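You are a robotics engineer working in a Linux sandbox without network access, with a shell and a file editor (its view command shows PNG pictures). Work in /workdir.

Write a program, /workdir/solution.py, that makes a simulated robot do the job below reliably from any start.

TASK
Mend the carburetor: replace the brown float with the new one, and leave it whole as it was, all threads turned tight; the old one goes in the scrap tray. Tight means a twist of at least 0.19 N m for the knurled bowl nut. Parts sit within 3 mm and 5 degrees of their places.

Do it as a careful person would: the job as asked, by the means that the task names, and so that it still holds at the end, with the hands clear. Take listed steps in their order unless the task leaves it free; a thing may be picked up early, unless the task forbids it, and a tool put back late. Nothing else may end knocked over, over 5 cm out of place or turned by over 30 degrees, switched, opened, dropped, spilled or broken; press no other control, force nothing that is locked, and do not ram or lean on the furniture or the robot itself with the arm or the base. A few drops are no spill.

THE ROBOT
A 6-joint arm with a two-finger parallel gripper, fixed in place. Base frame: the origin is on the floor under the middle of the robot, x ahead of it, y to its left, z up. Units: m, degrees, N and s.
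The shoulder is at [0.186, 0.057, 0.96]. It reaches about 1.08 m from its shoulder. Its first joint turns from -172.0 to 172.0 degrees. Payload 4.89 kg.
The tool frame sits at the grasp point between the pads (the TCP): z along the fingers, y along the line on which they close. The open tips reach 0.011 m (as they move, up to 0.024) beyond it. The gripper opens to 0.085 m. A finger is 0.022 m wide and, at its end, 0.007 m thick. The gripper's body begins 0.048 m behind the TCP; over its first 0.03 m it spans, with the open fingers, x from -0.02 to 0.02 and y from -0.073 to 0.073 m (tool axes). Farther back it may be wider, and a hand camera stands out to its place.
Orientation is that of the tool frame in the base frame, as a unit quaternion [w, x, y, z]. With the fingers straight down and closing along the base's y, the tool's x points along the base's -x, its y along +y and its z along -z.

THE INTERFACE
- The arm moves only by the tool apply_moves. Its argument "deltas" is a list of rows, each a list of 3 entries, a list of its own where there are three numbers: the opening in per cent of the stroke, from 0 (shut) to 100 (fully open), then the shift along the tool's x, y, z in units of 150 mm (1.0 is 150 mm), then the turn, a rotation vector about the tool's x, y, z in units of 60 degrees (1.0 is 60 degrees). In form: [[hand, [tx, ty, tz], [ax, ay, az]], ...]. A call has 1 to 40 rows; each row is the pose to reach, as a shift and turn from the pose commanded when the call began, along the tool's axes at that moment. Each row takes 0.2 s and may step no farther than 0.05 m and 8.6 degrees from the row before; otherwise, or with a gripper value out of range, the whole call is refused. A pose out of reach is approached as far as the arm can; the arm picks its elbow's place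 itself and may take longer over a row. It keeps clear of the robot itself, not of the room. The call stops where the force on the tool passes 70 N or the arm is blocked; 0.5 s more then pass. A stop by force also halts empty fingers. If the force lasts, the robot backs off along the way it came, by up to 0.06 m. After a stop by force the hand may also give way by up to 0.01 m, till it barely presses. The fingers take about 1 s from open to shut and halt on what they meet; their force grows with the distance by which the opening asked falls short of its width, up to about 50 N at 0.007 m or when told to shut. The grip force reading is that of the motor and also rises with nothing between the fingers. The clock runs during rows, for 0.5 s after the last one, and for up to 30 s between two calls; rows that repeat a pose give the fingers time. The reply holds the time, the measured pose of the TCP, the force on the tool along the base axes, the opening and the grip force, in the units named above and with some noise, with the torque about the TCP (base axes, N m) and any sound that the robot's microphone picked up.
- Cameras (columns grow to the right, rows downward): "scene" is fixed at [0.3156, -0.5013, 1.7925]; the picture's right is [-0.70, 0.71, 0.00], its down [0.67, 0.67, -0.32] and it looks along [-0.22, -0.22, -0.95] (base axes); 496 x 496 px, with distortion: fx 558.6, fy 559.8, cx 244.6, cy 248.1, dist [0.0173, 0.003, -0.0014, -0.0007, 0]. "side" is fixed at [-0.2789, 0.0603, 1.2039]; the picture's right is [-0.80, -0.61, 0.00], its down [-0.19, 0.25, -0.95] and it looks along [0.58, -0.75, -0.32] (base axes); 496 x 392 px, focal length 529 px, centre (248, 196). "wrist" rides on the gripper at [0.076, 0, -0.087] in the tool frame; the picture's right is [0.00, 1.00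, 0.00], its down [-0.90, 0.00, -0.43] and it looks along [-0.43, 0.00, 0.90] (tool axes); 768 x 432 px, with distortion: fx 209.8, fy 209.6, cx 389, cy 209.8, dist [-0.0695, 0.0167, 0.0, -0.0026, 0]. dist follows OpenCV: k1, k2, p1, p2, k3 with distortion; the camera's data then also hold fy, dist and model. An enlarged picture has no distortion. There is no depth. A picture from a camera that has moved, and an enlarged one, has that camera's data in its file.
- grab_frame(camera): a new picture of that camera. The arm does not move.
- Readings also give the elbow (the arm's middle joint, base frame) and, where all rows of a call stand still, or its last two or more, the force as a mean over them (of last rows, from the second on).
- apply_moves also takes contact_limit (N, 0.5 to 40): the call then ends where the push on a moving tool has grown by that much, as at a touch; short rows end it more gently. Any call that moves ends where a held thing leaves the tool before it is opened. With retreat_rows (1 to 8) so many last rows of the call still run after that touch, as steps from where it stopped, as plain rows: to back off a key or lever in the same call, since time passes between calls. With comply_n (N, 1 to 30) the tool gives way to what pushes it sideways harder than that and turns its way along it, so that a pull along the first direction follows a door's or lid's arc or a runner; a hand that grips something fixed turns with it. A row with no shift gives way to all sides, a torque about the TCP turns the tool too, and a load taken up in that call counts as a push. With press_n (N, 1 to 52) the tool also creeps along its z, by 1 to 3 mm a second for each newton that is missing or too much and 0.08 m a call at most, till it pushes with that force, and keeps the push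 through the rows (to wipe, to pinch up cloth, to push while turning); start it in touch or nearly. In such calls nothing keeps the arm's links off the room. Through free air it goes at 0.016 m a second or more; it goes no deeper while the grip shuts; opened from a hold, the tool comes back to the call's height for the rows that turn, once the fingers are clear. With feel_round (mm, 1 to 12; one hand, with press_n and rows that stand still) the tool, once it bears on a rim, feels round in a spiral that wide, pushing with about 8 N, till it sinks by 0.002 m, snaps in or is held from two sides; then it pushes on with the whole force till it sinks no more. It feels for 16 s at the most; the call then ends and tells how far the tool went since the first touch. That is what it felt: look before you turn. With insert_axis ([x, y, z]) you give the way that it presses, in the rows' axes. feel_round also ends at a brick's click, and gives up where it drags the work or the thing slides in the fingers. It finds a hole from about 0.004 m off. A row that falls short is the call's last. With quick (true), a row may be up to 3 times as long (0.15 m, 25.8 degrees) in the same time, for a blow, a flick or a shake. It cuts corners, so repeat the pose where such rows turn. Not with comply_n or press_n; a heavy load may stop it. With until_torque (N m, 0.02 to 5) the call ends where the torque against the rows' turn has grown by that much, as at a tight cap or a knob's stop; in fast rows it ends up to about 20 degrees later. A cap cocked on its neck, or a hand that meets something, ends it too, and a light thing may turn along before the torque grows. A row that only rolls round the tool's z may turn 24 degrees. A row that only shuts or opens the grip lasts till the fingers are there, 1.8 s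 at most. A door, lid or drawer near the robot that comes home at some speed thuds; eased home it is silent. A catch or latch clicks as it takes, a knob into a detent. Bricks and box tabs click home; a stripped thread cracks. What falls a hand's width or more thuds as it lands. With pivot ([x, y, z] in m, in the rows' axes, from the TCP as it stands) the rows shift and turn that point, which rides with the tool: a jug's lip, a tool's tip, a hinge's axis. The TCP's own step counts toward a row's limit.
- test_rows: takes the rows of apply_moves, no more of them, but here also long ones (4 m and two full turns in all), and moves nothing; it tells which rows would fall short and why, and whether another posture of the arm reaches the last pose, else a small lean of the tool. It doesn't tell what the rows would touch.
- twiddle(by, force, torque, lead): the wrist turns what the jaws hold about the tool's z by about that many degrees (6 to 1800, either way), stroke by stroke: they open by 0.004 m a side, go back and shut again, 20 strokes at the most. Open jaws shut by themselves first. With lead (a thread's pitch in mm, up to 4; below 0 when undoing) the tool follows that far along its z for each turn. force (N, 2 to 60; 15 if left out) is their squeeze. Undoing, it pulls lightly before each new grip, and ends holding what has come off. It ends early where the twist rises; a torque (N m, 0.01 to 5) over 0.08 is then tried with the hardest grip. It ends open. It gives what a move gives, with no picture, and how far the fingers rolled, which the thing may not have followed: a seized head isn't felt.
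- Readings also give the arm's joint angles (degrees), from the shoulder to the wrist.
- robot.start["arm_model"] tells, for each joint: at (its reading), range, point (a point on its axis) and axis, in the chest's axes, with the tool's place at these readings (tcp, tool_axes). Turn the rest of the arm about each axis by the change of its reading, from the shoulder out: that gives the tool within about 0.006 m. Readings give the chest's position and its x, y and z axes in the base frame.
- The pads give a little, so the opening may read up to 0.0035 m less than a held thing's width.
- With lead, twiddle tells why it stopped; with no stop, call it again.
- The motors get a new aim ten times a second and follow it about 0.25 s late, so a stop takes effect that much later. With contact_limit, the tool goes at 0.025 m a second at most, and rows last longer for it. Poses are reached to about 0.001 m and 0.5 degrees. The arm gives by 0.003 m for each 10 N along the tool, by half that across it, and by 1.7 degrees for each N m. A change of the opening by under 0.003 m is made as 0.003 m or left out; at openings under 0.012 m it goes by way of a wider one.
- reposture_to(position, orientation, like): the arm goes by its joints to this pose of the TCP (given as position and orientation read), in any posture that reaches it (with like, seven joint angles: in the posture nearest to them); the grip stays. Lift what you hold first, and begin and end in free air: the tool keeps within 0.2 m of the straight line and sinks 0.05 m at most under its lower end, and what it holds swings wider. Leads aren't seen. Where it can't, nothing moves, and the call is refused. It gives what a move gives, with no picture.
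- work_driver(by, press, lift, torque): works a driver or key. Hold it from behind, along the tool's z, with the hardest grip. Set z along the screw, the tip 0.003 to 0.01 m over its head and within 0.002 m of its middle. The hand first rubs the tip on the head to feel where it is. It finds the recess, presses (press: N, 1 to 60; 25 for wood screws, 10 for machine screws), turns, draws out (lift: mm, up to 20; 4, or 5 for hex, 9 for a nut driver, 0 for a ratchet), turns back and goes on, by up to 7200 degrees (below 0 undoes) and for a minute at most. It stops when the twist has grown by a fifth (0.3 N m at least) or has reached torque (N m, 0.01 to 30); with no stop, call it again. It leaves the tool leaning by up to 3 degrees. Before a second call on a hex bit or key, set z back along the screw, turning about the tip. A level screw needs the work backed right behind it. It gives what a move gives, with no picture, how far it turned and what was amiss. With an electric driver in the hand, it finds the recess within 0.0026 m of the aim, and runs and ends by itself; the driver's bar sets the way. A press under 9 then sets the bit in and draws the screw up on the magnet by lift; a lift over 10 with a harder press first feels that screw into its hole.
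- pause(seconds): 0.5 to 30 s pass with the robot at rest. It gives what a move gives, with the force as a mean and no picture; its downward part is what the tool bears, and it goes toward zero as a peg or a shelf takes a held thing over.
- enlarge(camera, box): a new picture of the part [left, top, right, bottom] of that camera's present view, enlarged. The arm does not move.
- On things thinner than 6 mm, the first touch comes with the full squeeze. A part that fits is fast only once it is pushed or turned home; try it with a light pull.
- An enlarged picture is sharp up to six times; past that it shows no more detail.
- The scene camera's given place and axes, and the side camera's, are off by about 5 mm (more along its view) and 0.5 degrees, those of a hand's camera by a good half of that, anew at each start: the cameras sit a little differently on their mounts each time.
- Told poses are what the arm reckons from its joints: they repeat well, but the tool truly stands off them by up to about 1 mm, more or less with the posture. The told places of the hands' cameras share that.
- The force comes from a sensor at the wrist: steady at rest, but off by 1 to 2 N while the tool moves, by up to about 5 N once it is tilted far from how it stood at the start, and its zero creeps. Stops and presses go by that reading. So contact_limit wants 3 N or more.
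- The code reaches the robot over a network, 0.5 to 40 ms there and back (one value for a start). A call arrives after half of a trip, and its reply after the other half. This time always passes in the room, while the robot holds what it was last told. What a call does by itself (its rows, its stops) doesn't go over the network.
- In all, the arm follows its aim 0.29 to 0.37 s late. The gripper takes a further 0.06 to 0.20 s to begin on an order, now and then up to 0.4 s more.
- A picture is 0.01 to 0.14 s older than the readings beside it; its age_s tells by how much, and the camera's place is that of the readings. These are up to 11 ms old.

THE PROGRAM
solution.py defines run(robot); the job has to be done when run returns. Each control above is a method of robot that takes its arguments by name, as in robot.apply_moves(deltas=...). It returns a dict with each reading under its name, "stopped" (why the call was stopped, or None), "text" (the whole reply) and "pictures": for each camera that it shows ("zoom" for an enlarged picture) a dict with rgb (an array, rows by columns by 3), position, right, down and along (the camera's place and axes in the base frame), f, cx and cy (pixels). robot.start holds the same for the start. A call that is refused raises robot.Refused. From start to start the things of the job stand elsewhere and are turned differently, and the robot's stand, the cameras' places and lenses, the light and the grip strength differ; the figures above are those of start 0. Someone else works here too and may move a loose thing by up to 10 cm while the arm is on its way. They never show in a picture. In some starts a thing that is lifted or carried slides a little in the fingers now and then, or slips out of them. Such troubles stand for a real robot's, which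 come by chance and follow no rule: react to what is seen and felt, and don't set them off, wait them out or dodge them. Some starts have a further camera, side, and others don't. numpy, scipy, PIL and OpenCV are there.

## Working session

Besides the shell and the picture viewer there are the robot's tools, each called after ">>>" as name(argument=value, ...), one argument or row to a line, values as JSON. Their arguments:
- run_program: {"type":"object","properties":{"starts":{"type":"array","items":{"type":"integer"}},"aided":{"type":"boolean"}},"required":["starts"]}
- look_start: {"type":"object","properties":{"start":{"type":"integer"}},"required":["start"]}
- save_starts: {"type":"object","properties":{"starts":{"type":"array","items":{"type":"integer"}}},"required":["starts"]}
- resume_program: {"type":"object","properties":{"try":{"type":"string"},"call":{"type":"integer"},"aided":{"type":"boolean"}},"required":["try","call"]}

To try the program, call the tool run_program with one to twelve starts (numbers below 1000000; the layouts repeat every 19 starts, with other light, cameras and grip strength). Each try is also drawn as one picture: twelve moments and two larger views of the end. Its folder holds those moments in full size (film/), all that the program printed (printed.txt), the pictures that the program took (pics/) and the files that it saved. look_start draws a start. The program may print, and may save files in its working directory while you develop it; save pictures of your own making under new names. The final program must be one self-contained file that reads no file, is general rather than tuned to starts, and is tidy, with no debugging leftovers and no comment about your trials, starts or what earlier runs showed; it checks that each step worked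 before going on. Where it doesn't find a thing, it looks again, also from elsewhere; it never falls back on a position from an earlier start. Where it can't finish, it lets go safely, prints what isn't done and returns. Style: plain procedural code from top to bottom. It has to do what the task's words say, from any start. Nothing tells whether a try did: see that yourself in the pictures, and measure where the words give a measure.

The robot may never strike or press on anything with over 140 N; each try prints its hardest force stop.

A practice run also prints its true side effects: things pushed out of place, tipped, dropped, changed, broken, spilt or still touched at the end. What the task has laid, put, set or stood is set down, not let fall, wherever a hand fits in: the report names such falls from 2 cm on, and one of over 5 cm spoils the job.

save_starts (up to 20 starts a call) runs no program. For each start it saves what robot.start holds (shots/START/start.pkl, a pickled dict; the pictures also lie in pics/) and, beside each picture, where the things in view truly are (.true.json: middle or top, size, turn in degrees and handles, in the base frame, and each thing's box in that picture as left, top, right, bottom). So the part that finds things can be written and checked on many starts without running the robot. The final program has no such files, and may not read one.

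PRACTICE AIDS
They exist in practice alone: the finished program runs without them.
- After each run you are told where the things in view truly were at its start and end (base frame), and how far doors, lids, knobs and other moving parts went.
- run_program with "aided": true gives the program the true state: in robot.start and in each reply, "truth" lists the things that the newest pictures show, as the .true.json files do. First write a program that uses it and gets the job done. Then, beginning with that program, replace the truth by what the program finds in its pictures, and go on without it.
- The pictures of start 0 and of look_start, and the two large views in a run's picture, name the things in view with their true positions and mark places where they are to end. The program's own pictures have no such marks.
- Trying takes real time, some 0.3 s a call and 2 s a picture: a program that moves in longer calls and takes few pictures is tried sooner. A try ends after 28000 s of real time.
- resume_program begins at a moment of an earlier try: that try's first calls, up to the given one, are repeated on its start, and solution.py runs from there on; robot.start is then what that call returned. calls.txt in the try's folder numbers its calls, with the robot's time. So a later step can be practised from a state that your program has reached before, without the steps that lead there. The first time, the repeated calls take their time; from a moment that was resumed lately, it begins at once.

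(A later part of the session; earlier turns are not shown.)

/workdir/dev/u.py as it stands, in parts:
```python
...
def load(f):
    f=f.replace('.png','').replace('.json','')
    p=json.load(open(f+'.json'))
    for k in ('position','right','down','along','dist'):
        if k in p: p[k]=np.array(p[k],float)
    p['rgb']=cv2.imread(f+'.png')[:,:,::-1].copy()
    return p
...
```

```bash
cd /workdir; ls; ls dev runs; cat dev/base.py; cat dev/u.py; cat dev/mont.py
```

```text
dev
pics
runs
shots
solution.py
start0
dev:
base.py
e1.py
e10.py
e2.py
e3.py
e4.py
e5.py
e6.py
e7.py
e8.py
e9.py
mont.py
u.py

runs:
002_start0
003_start3
004_start3
005_start3
006_start3
007_start3
008_start3
009_start3
010_start0
011_start3
import numpy as np, cv2
from scipy.spatial.transform import Rotation as Rot
np.set_printoptions(precision=4, suppress=True, linewidth=200)

S = {}

def quat_R(q):
    return Rot.from_quat([q[1], q[2], q[3], q[0]]).as_matrix()

def down_R(yaw, tilt=0.0):
    return Rot.from_euler('z', yaw, degrees=True).as_matrix() @ Rot.from_euler('y', -tilt, degrees=True).as_matrix() @ np.diag([-1.0, 1, -1])

def init(robot, g=None):
    S['robot'] = robot
    note(robot.start); resync()
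    S['g'] = 100.0 * min(1, robot.start['finger_gap'] / 0.085) if g is None else g

def note(r):
    if 'position' in r:
        S['p'] = np.array(r['position'], float)
        S['R'] = quat_R(r['orientation'])
        S['last'] = r

def resync():
    S['cp'] = S['p'].copy(); S['cR'] = S['R'].copy()

def show(tag, r):
    note(r)
    skip = ('chest', 'elbow', 'joints allow')
    print(tag, '|', '; '.join(l for l in r['text'].split('\n') if not l.startswith(skip)), '| stopped' if r['stopped'] else '')
    return r

def rows_to(p, R, g, step=0.04, astep=8.0, hold=0):
    d = S['cR'].T @ (np.array(p) - S['cp'])
    rv = Rot.from_matrix(S['cR'].T @ R).as_rotvec(degrees=True)
    n = int(max(1, np.ceil(np.linalg.norm(d) / step), np.ceil(np.linalg.norm(rv) / astep)))
    rows = [[float(g), (d * k / n / 0.15).tolist(), (rv * k / n / 60).tolist()] for k in range(1, n + 1)]
    return rows + [rows[-1]] * hold

def move(p=None, R=None, g=None, step=0.04, astep=8.0, hold=0, tag='move', **kw):
    p = S['cp'] if p is None else np.array(p, float)
    R = S['cR'] if R is None else R
    g = S['g'] if g is None else g
    rows = rows_to(p, R, g, step, astep, hold)
    r = S['robot'].apply_moves(deltas=rows, **kw)
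    S['g'] = g
    show(tag, r)
    if r['stopped'] or 'press_n' in kw or 'comply_n' in kw or 'out of reach' in r['text']:
        d = p - S['cp']; n = np.linalg.norm(d)
        if n > 1e-6 and 'press_n' not in kw and 'comply_n' not in kw:
            S['cp'] = S['cp'] + d / n * ((S['p'] - S['cp']) @ d / n)
        else: resync()
    else:
        S['cp'] = p; S['cR'] = R
    return r

def grip(gap, hold=1):
    g = float(np.clip(gap / 0.085 * 100, 0, 100))
    r = S['robot'].apply_moves(deltas=[[g, [0, 0, 0], [0, 0, 0]]] * (1 + hold))
    S['g'] = g
    return show('grip', r)

def project(pic, P):
    P = np.atleast_2d(P) - pic['position']
    z = P @ pic['along']; x = P @ pic['right'] / z; y = P @ pic['down'] / z
    if 'dist' in pic:
        k1, k2, p1, p2, k3 = pic['dist']
        r2 = x * x + y * y
        s = 1 + k1 * r2 + k2 * r2 ** 2 + k3 * r2 ** 3
        x, y = x * s + 2 * p1 * x * y + p2 * (r2 + 2 * x * x), y * s + p1 * (r2 + 2 * y * y) + 2 * p2 * x * y
    return np.stack([pic['cx'] + pic['f'] * x, pic['cy'] + pic.get('fy', pic['f']) * y], 1)

def cam_now(cam):
    pic = dict(S['robot'].start['pictures'][cam]) if 'pictures' in S['robot'].start and cam in S['robot'].start['pictures'] else None
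    if pic is None:
        pic = S.setdefault('cam_' + cam, None) or S['robot'].grab_frame(camera=cam)['pictures'][cam]
        S['cam_' + cam] = pic
        pic = dict(pic)
    if cam == 'wrist':
        R = S['R']
        pic['position'] = S['p'] + R @ [0.076, 0, -0.087]
        pic['right'] = R[:, 1]; pic['down'] = R @ [-0.9026, 0, -0.4305]; pic['along'] = R @ [-0.4305, 0, 0.9026]
    return pic

def zoom_at(cam, P, mag=6):
    robot = S['robot']
    pic = cam_now(cam)
    u, v = project(pic, np.array(P, float))[0]
    h, w = pic['rgb'].shape[:2]
    hw, hh = w / mag / 2, h / mag / 2
    u = min(max(u, hw), w - hw); v = min(max(v, hh), h - hh)
    r = robot.enlarge(camera=cam, box=[int(u - hw), int(v - hh), int(u + hw), int(v + hh)])
    S['truth'] = r.get('truth')
    return r['pictures']['zoom']

def tr(r=None):
    for t in (S.get('truth') if r is None else r.get('truth')) or []:
        if any(k in t['name'] for k in ('float', 'bowl', 'washer', 'carb')): print('    ', t['name'], t.get('centre'), t.get('size'), t.get('yaw'), t.get('tilt'), t.get('foot_top_z'))

def settle(p, R, tol=0.0002, atol=0.15):
    p = np.array(p, float)
    for i in range(4):
        e = p - S['p']; a = Rot.from_matrix(R @ S['R'].T).as_rotvec(degrees=True)
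        if np.linalg.norm(e[:2]) < tol and np.linalg.norm(a) < atol: break
        S['cp'] = S['p'].copy(); S['cR'] = S['R'].copy()
        d = S['cR'].T @ e / 0.15; w = (S['cR'].T @ a / 60).tolist()
        rows = [[S['g'], (d + [0, 0, -0.003 / 0.15]).tolist(), w], [S['g'], d.tolist(), w], [S['g'], d.tolist(), w]]
        show('settle', S['robot'].apply_moves(deltas=rows))
    S['cp'] = p; S['cR'] = R
import json, numpy as np, cv2
np.set_printoptions(precision=4, suppress=True, linewidth=200)
def load(f):
    f=f.replace('.png','').replace('.json','')
    p=json.load(open(f+'.json'))
    for k in ('position','right','down','along','dist'):
        if k in p: p[k]=np.array(p[k],float)
    p['rgb']=cv2.imread(f+'.png')[:,:,::-1].copy()
    return p
def ray(p,u,v):
    x=(u-p['cx'])/p['f']; y=(v-p['cy'])/p.get('fy',p['f'])
    if 'dist' in p:
        x,y=cv2.undistortPoints(np.array([[[x,y]]],float),np.eye(3),p['dist'])[0,0]
    return p['right']*x+p['down']*y+p['along']
def onz(p,u,v,z):
    d=ray(p,u,v); return p['position']+d*(z-p['position'][2])/d[2]
import sys, cv2, numpy as np, glob, os
out=sys.argv[1]; cols=int(sys.argv[2]); size=int(sys.argv[3]); fs=sys.argv[4:]
ims=[]
for f in fs:
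    im=cv2.imread(f); h,w=im.shape[:2]; s=size/max(h,w)
    im=cv2.resize(im,(round(w*s),round(h*s)),interpolation=cv2.INTER_AREA if s<1 else cv2.INTER_CUBIC)
    ims.append((im,f))
H=max(i.shape[0] for i,_ in ims); W=max(i.shape[1] for i,_ in ims)
t=[]
for im,f in ims:
    c=np.zeros((H,W,3),np.uint8); c[:im.shape[0],:im.shape[1]]=im
    p=f.split('/'); lab=(p[-3] if len(p)>2 else '')+' '+p[-1][:-4]
    cv2.putText(c,lab,(3,14),0,0.45,(0,255,255),1); t.append(c)
while len(t)%cols: t.append(t[0]*0)
cv2.imwrite(out,np.vstack([np.hstack(t[i:i+cols]) for i in range(0,len(t),cols)]))
```

```bash
cd /workdir; cat shots/3/pics/000_scene.true.json | head -150; cat shots/3/pics/000_scene.json; cat shots/3/pics/000_wrist.json; python -c "
import pickle
d=pickle.load(open('shots/3/start.pkl','rb'))
for k,v in d.items():
    if k!='pictures': print(k, ':', v)
print({k:list(v.keys()) for k,v in d['pictures'].items()})
"
```

```text
{"time_s": 0.0, "things": [{"name": "new float", "centre": [0.883, -0.028, 0.75], "size": [0.04, 0.04, 0.02], "yaw": -57.0, "tilt": 0, "foot_top_z": [0.74, 0.76], "box": [238, 189, 260, 211]}, {"name": "float bowl", "centre": [0.775, -0.07, 0.826], "size": [0.052, 0.052, 0.036], "yaw": -90.0, "tilt": 0, "foot_top_z": [0.808, 0.844], "box": [279, 216, 310, 251]}, {"name": "knurled bowl nut", "centre": [0.775, -0.07, 0.854], "size": [0.025, 0.025, 0.015], "yaw": -90.0, "tilt": 0, "foot_top_z": [0.847, 0.862], "box": [288, 219, 304, 235]}, {"name": "scrap tray", "top": [0.775, 0.19, 0.744], "size": [0.12, 0.09], "yaw": -90.0}, {"name": "carburetor parts board", "centre": [0.765, -0.265, 0.752], "size": [0.2, 0.1, 0.024], "yaw": -90.0, "tilt": 0, "foot_top_z": [0.74, 0.763], "box": [330, 175, 450, 259]}]}{"position": [0.5467, 0.1024, 1.7128], "right": [-0.3347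, -0.9423, 0.0], "down": [-0.9069, 0.3221, -0.2717], "along": [0.2561, -0.091, -0.9624], "f": 542.0, "cx": 244.6, "cy": 248.1, "fy": 543.2, "dist": [0.0173, 0.003, -0.0014, -0.0007, 0], "model": "radial", "age_s": 0.044}{"position": [0.4784, -0.0813, 1.172], "right": [0.001, 1.0, 0.0009], "down": [0.9029, -0.0013, 0.4299], "along": [0.4299, 0.0005, -0.9029], "f": 209.8, "cx": 389.0, "cy": 209.8, "fy": 209.6, "dist": [-0.0695, 0.0167, 0.0, -0.0026, 0], "model": "radial", "age_s": 0.036}stopped : None
text : clock: 0.0
position: [0.5546, -0.0815, 1.0856]
orientation: [0.0, 0.0, 1.0, 0.0]
wrist_force: [0.0, 0.0, 0.0]
moment: [0.0, 0.0, 0.0]
finger_gap: 0.0852
gripper_force: 0.1
joint angles: [-24.9, -0.7, 0.0, 99.1, 98.4, 90.0, -24.9]
elbow: [0.058, 0.0079, 1.3848]
chest position: [0.0001, 0.0, 0.96]
chest axes: [[1.0, 0.0, 0.0], [0.0, 1.0, 0.0], [0.0, 0.0, 1.0]]
clock : 0.0
position : [0.5546, -0.0815, 1.0856]
orientation : [0.0, 0.0, 1.0, 0.0]
wrist_force : [0.0, 0.0, 0.0]
moment : [0.0, 0.0, 0.0]
finger_gap : 0.0852
gripper_force : 0.1
joint angles : [-24.9, -0.7, 0.0, 99.1, 98.4, 90.0, -24.9]
elbow : [0.058, 0.0079, 1.3848]
chest position : [0.0001, 0.0, 0.96]
chest axes : [[1.0, 0.0, 0.0], [0.0, 1.0, 0.0], [0.0, 0.0, 1.0]]
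arm_model : {'at': [-24.87, -0.67, 0.0, 99.09, 98.44, 90.01, -24.85], 'range': [[-170.0, 170.0], [-95.0, 112.0], [0.0, 0.0], [2.0, 164.0], [-66.0, 273.0], [-170.0, 170.0], [-175.0, 175.0]], 'point': [[0.06, 0.0, 0.0], [0.118, 0.1252, 0.0], [0.118, 0.1252, 0.0], [0.0584, 0.0085, 0.425], [0.4102, -0.1546, 0.3676], [0.4636, -0.0394, 0.3676], [0.5544, -0.0815, 0.2677]], 'axis': [[0.0, 0.0, 1.0], [0.4205, 0.9073, 0.0], [0.0, 0.0, 0.0], [0.4205, 0.9073, 0.0], [-0.4205, -0.9073, 0.0], [-0.9073, 0.4205, -0.0005], [0.0004, -0.0004, -1.0]], 'slides': [False, False, False, False, False, False, False], 'tcp': [0.5545, -0.0815, 0.1256], 'tool_axes': [[-1.0, 0.0003, -0.0004], [0.0003, 1.0, -0.0004], [0.0004, -0.0004, -1.0]]}
{'scene': ['position', 'right', 'down', 'along', 'f', 'cx', 'cy', 'fy', 'dist', 'model', 'age_s', 'rgb'], 'wrist': ['position', 'right', 'down', 'along', 'f', 'cx', 'cy', 'fy', 'dist', 'model', 'age_s', 'rgb'], 'side': ['position', 'right', 'down', 'along', 'f', 'cx', 'cy', 'age_s', 'rgb']}
```

```bash
cd /workdir; python dev/mont.py /tmp/m1.png 4 496 $(for i in 0 1 2 3 4 5 6 7 8 9 10 11; do echo shots/$i/pics/000_scene.png; done); python dev/mont.py /tmp/m2.png 4 496 $(for i in 12 13 14 15 16 17 18; do echo shots/$i/pics/000_scene.png; done); ls runs/*/pics | head -150
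```

```text
runs/002_start0/pics:
000_scene.json
000_scene.png
000_side.json
000_side.png
000_wrist.json
000_wrist.png
001_zoom.json
001_zoom.png
002_zoom.json
002_zoom.png
003_zoom.json
003_zoom.png
004_zoom.json
004_zoom.png
006_wrist.json
006_wrist.png
007_zoom.json
007_zoom.png
009_wrist.json
009_wrist.png
010_zoom.json
010_zoom.png
013_wrist.json
013_wrist.png
014_zoom.json
014_zoom.png
015_wrist.json
015_wrist.png
016_zoom.json
016_zoom.png
017_wrist.json
017_wrist.png
019_wrist.json
019_wrist.png
021_wrist.json
021_wrist.png
022_zoom.json
022_zoom.png
024_wrist.json
024_wrist.png
025_zoom.json
025_zoom.png
028_wrist.json
028_wrist.png
029_zoom.json
029_zoom.png
034_wrist.json
034_wrist.png
035_zoom.json
035_zoom.png

runs/003_start3/pics:
000_scene.json
000_scene.png
000_side.json
000_side.png
000_wrist.json
000_wrist.png
002_zoom.json
002_zoom.png
003_zoom.json
003_zoom.png
004_zoom.json
004_zoom.png
006_zoom.json
006_zoom.png
008_zoom.json
008_zoom.png
011_zoom.json
011_zoom.png
012_zoom.json
012_zoom.png
014_zoom.json
014_zoom.png
015_zoom.json
015_zoom.png
018_zoom.json
018_zoom.png
021_zoom.json
021_zoom.png
024_zoom.json
024_zoom.png
026_zoom.json
026_zoom.png
027_zoom.json
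027_zoom.png

runs/004_start3/pics:
030_wrist.json
030_wrist.png
031_zoom.json
031_zoom.png
035_side.json
035_side.png
036_zoom.json
036_zoom.png
038_zoom.json
038_zoom.png
041_zoom.json
041_zoom.png
045_zoom.json
045_zoom.png
046_zoom.json
046_zoom.png
048_zoom.json
048_zoom.png
050_zoom.json
050_zoom.png
051_zoom.json
051_zoom.png
053_zoom.json
053_zoom.png
054_zoom.json
054_zoom.png

runs/005_start3/pics:
090_wrist.json
090_wrist.png
091_zoom.json
091_zoom.png
092_side.json
092_side.png
093_zoom.json
093_zoom.png
095_zoom.json
095_zoom.png
096_zoom.json
096_zoom.png

runs/006_start3/pics:
099_wrist.json
099_wrist.png
100_zoom.json
100_zoom.png
103_zoom.json
103_zoom.png
107_zoom.json
107_zoom.png
108_side.json
108_side.png
109_zoom.json
109_zoom.png
111_zoom.json
111_zoom.png
113_zoom.json
113_zoom.png
114_zoom.json
114_zoom.png
119_zoom.json
```

View /tmp/m1.png

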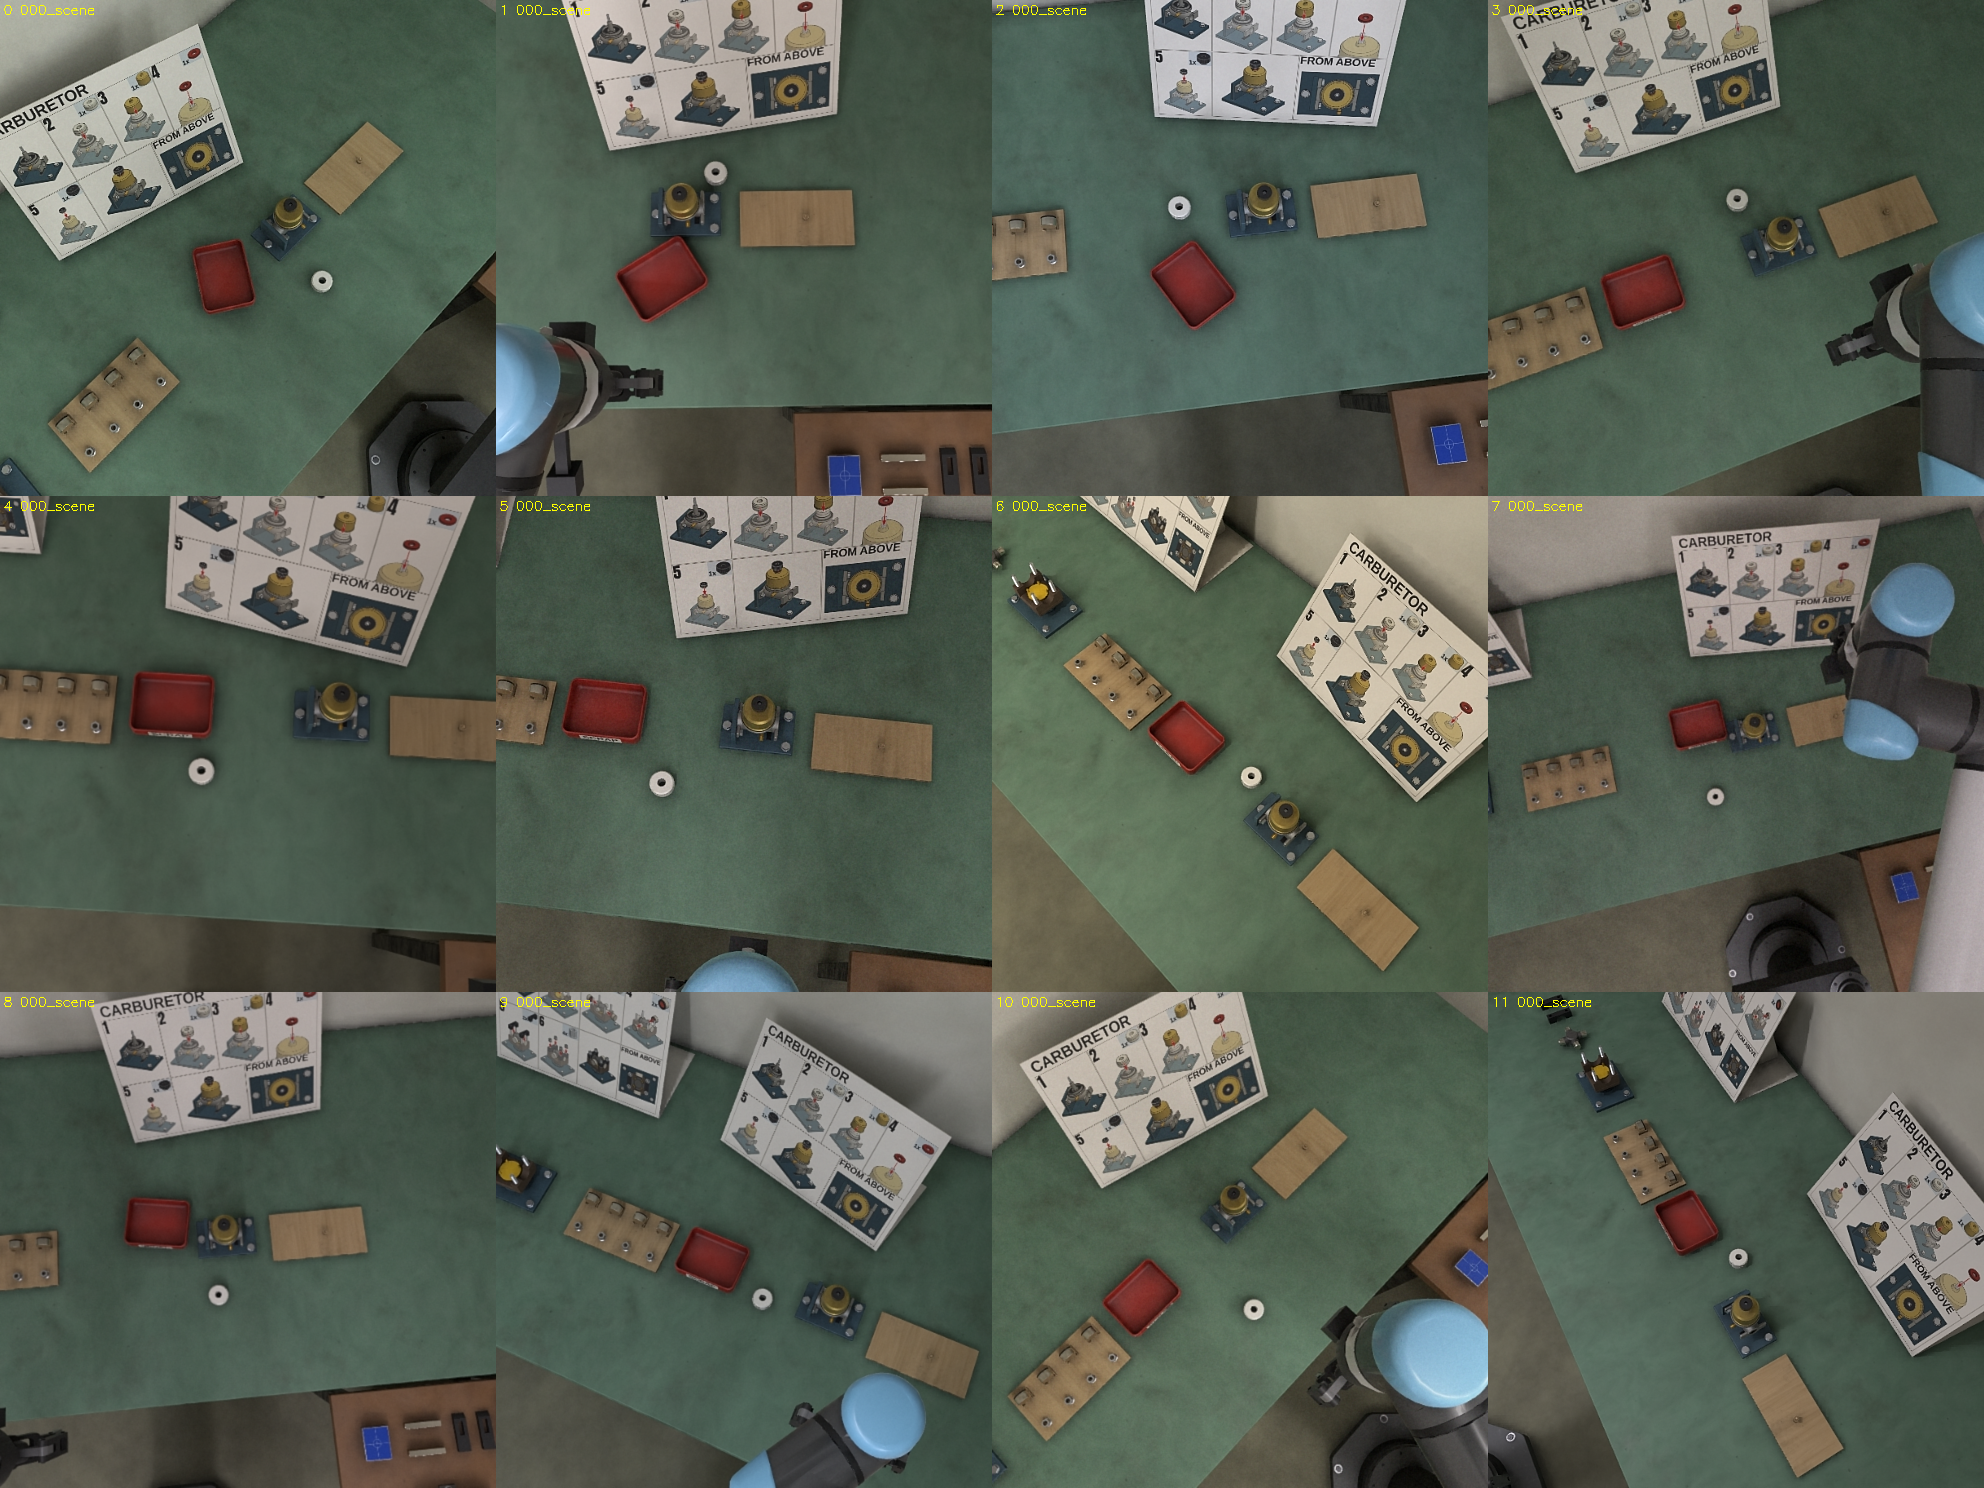

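View /tmp/m2.png

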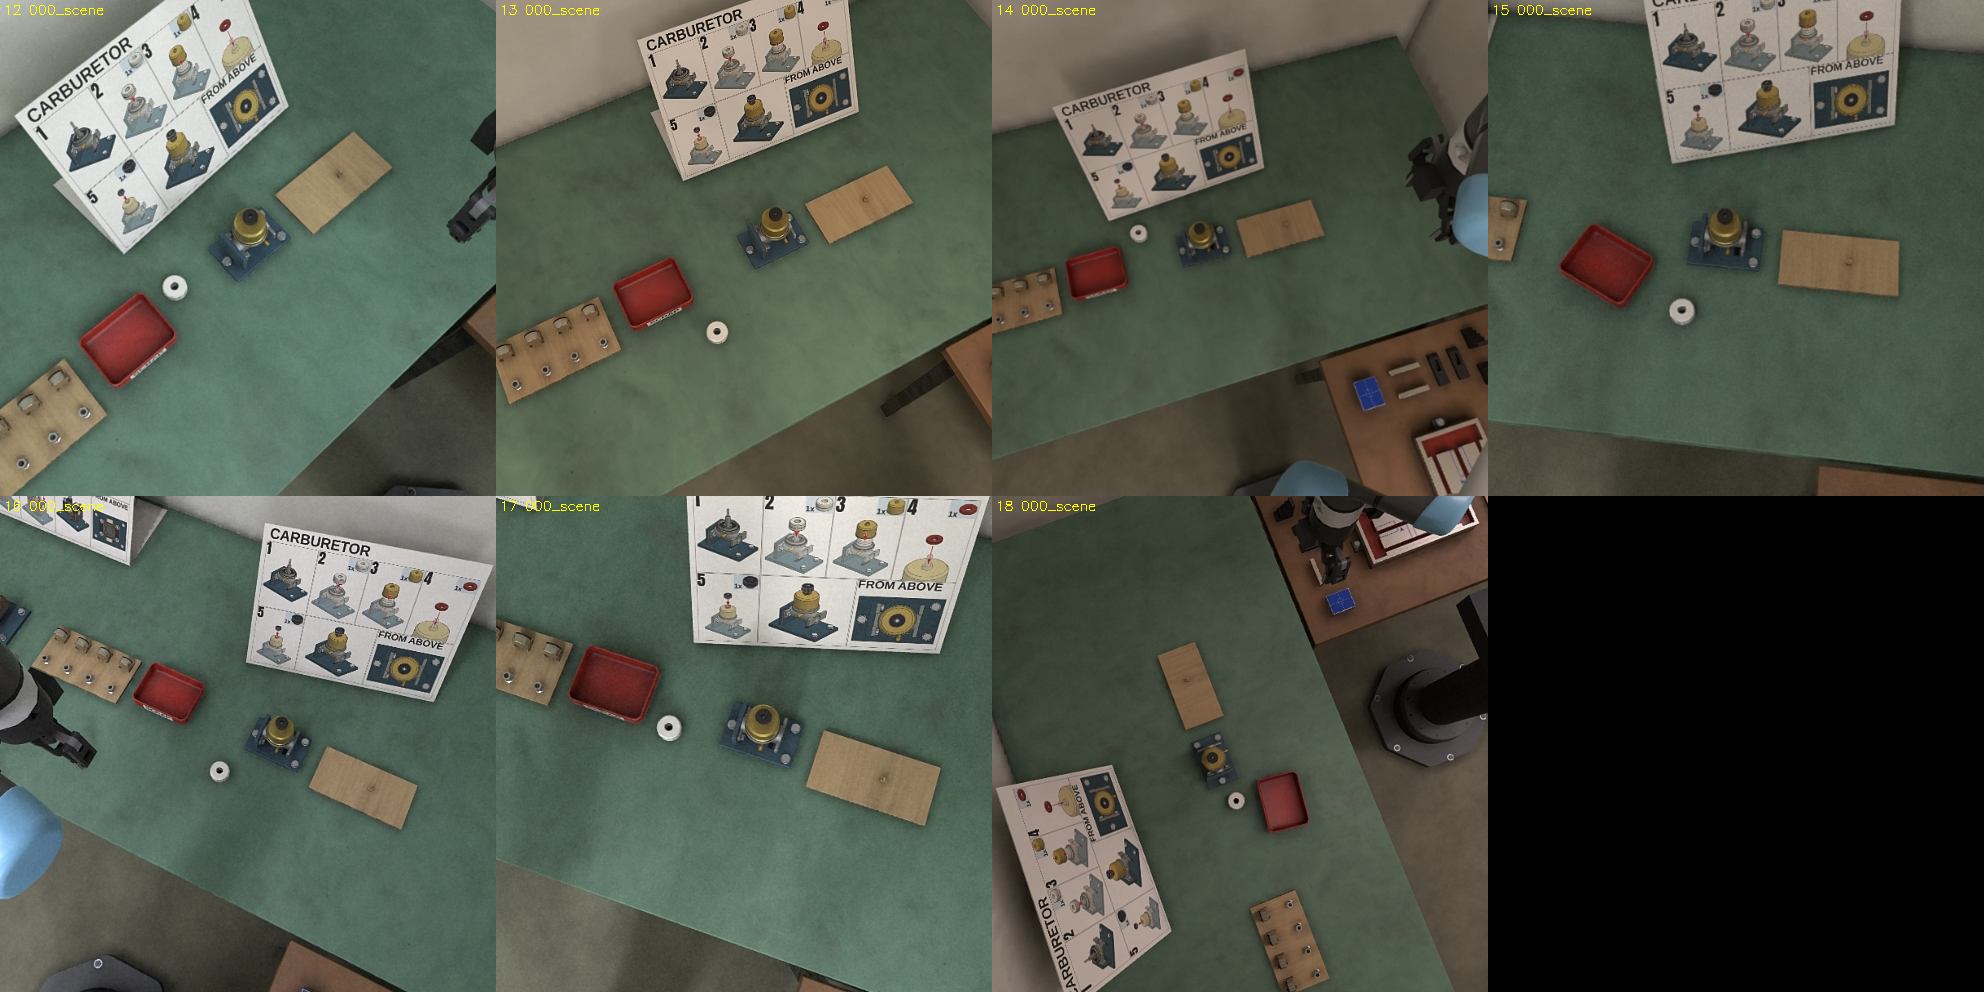

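```bash
cd /workdir; python dev/mont.py /tmp/m1.png 3 660 runs/003_start3/pics/0{02,03,04,06,08,11,12,14,15,18,21,24,26,27}_zoom.png runs/004_start3/pics/030_wrist.png; python dev/mont.py /tmp/m2.png 3 660 runs/006_start3/pics/*_{zoom,wrist}.png; ls runs/006_start3/pics runs/007_start3/pics | grep png | tr '\n' ' '
```

```text
099_wrist.png 100_zoom.png 103_zoom.png 107_zoom.png 108_side.png 109_zoom.png 111_zoom.png 113_zoom.png 114_zoom.png 119_zoom.png 123_zoom.png 125_zoom.png 127_zoom.png 129_zoom.png 130_zoom.png 132_zoom.png 133_scene.png 134_zoom.png 138_zoom.png 141_zoom.png 149_wrist.png 150_zoom.png 152_zoom.png 155_zoom.png 163_zoom.png 166_zoom.png 184_zoom.png 186_side.png 187_zoom.png 205_zoom.png 207_zoom.png 225_zoom.png 228_zoom.png 
```

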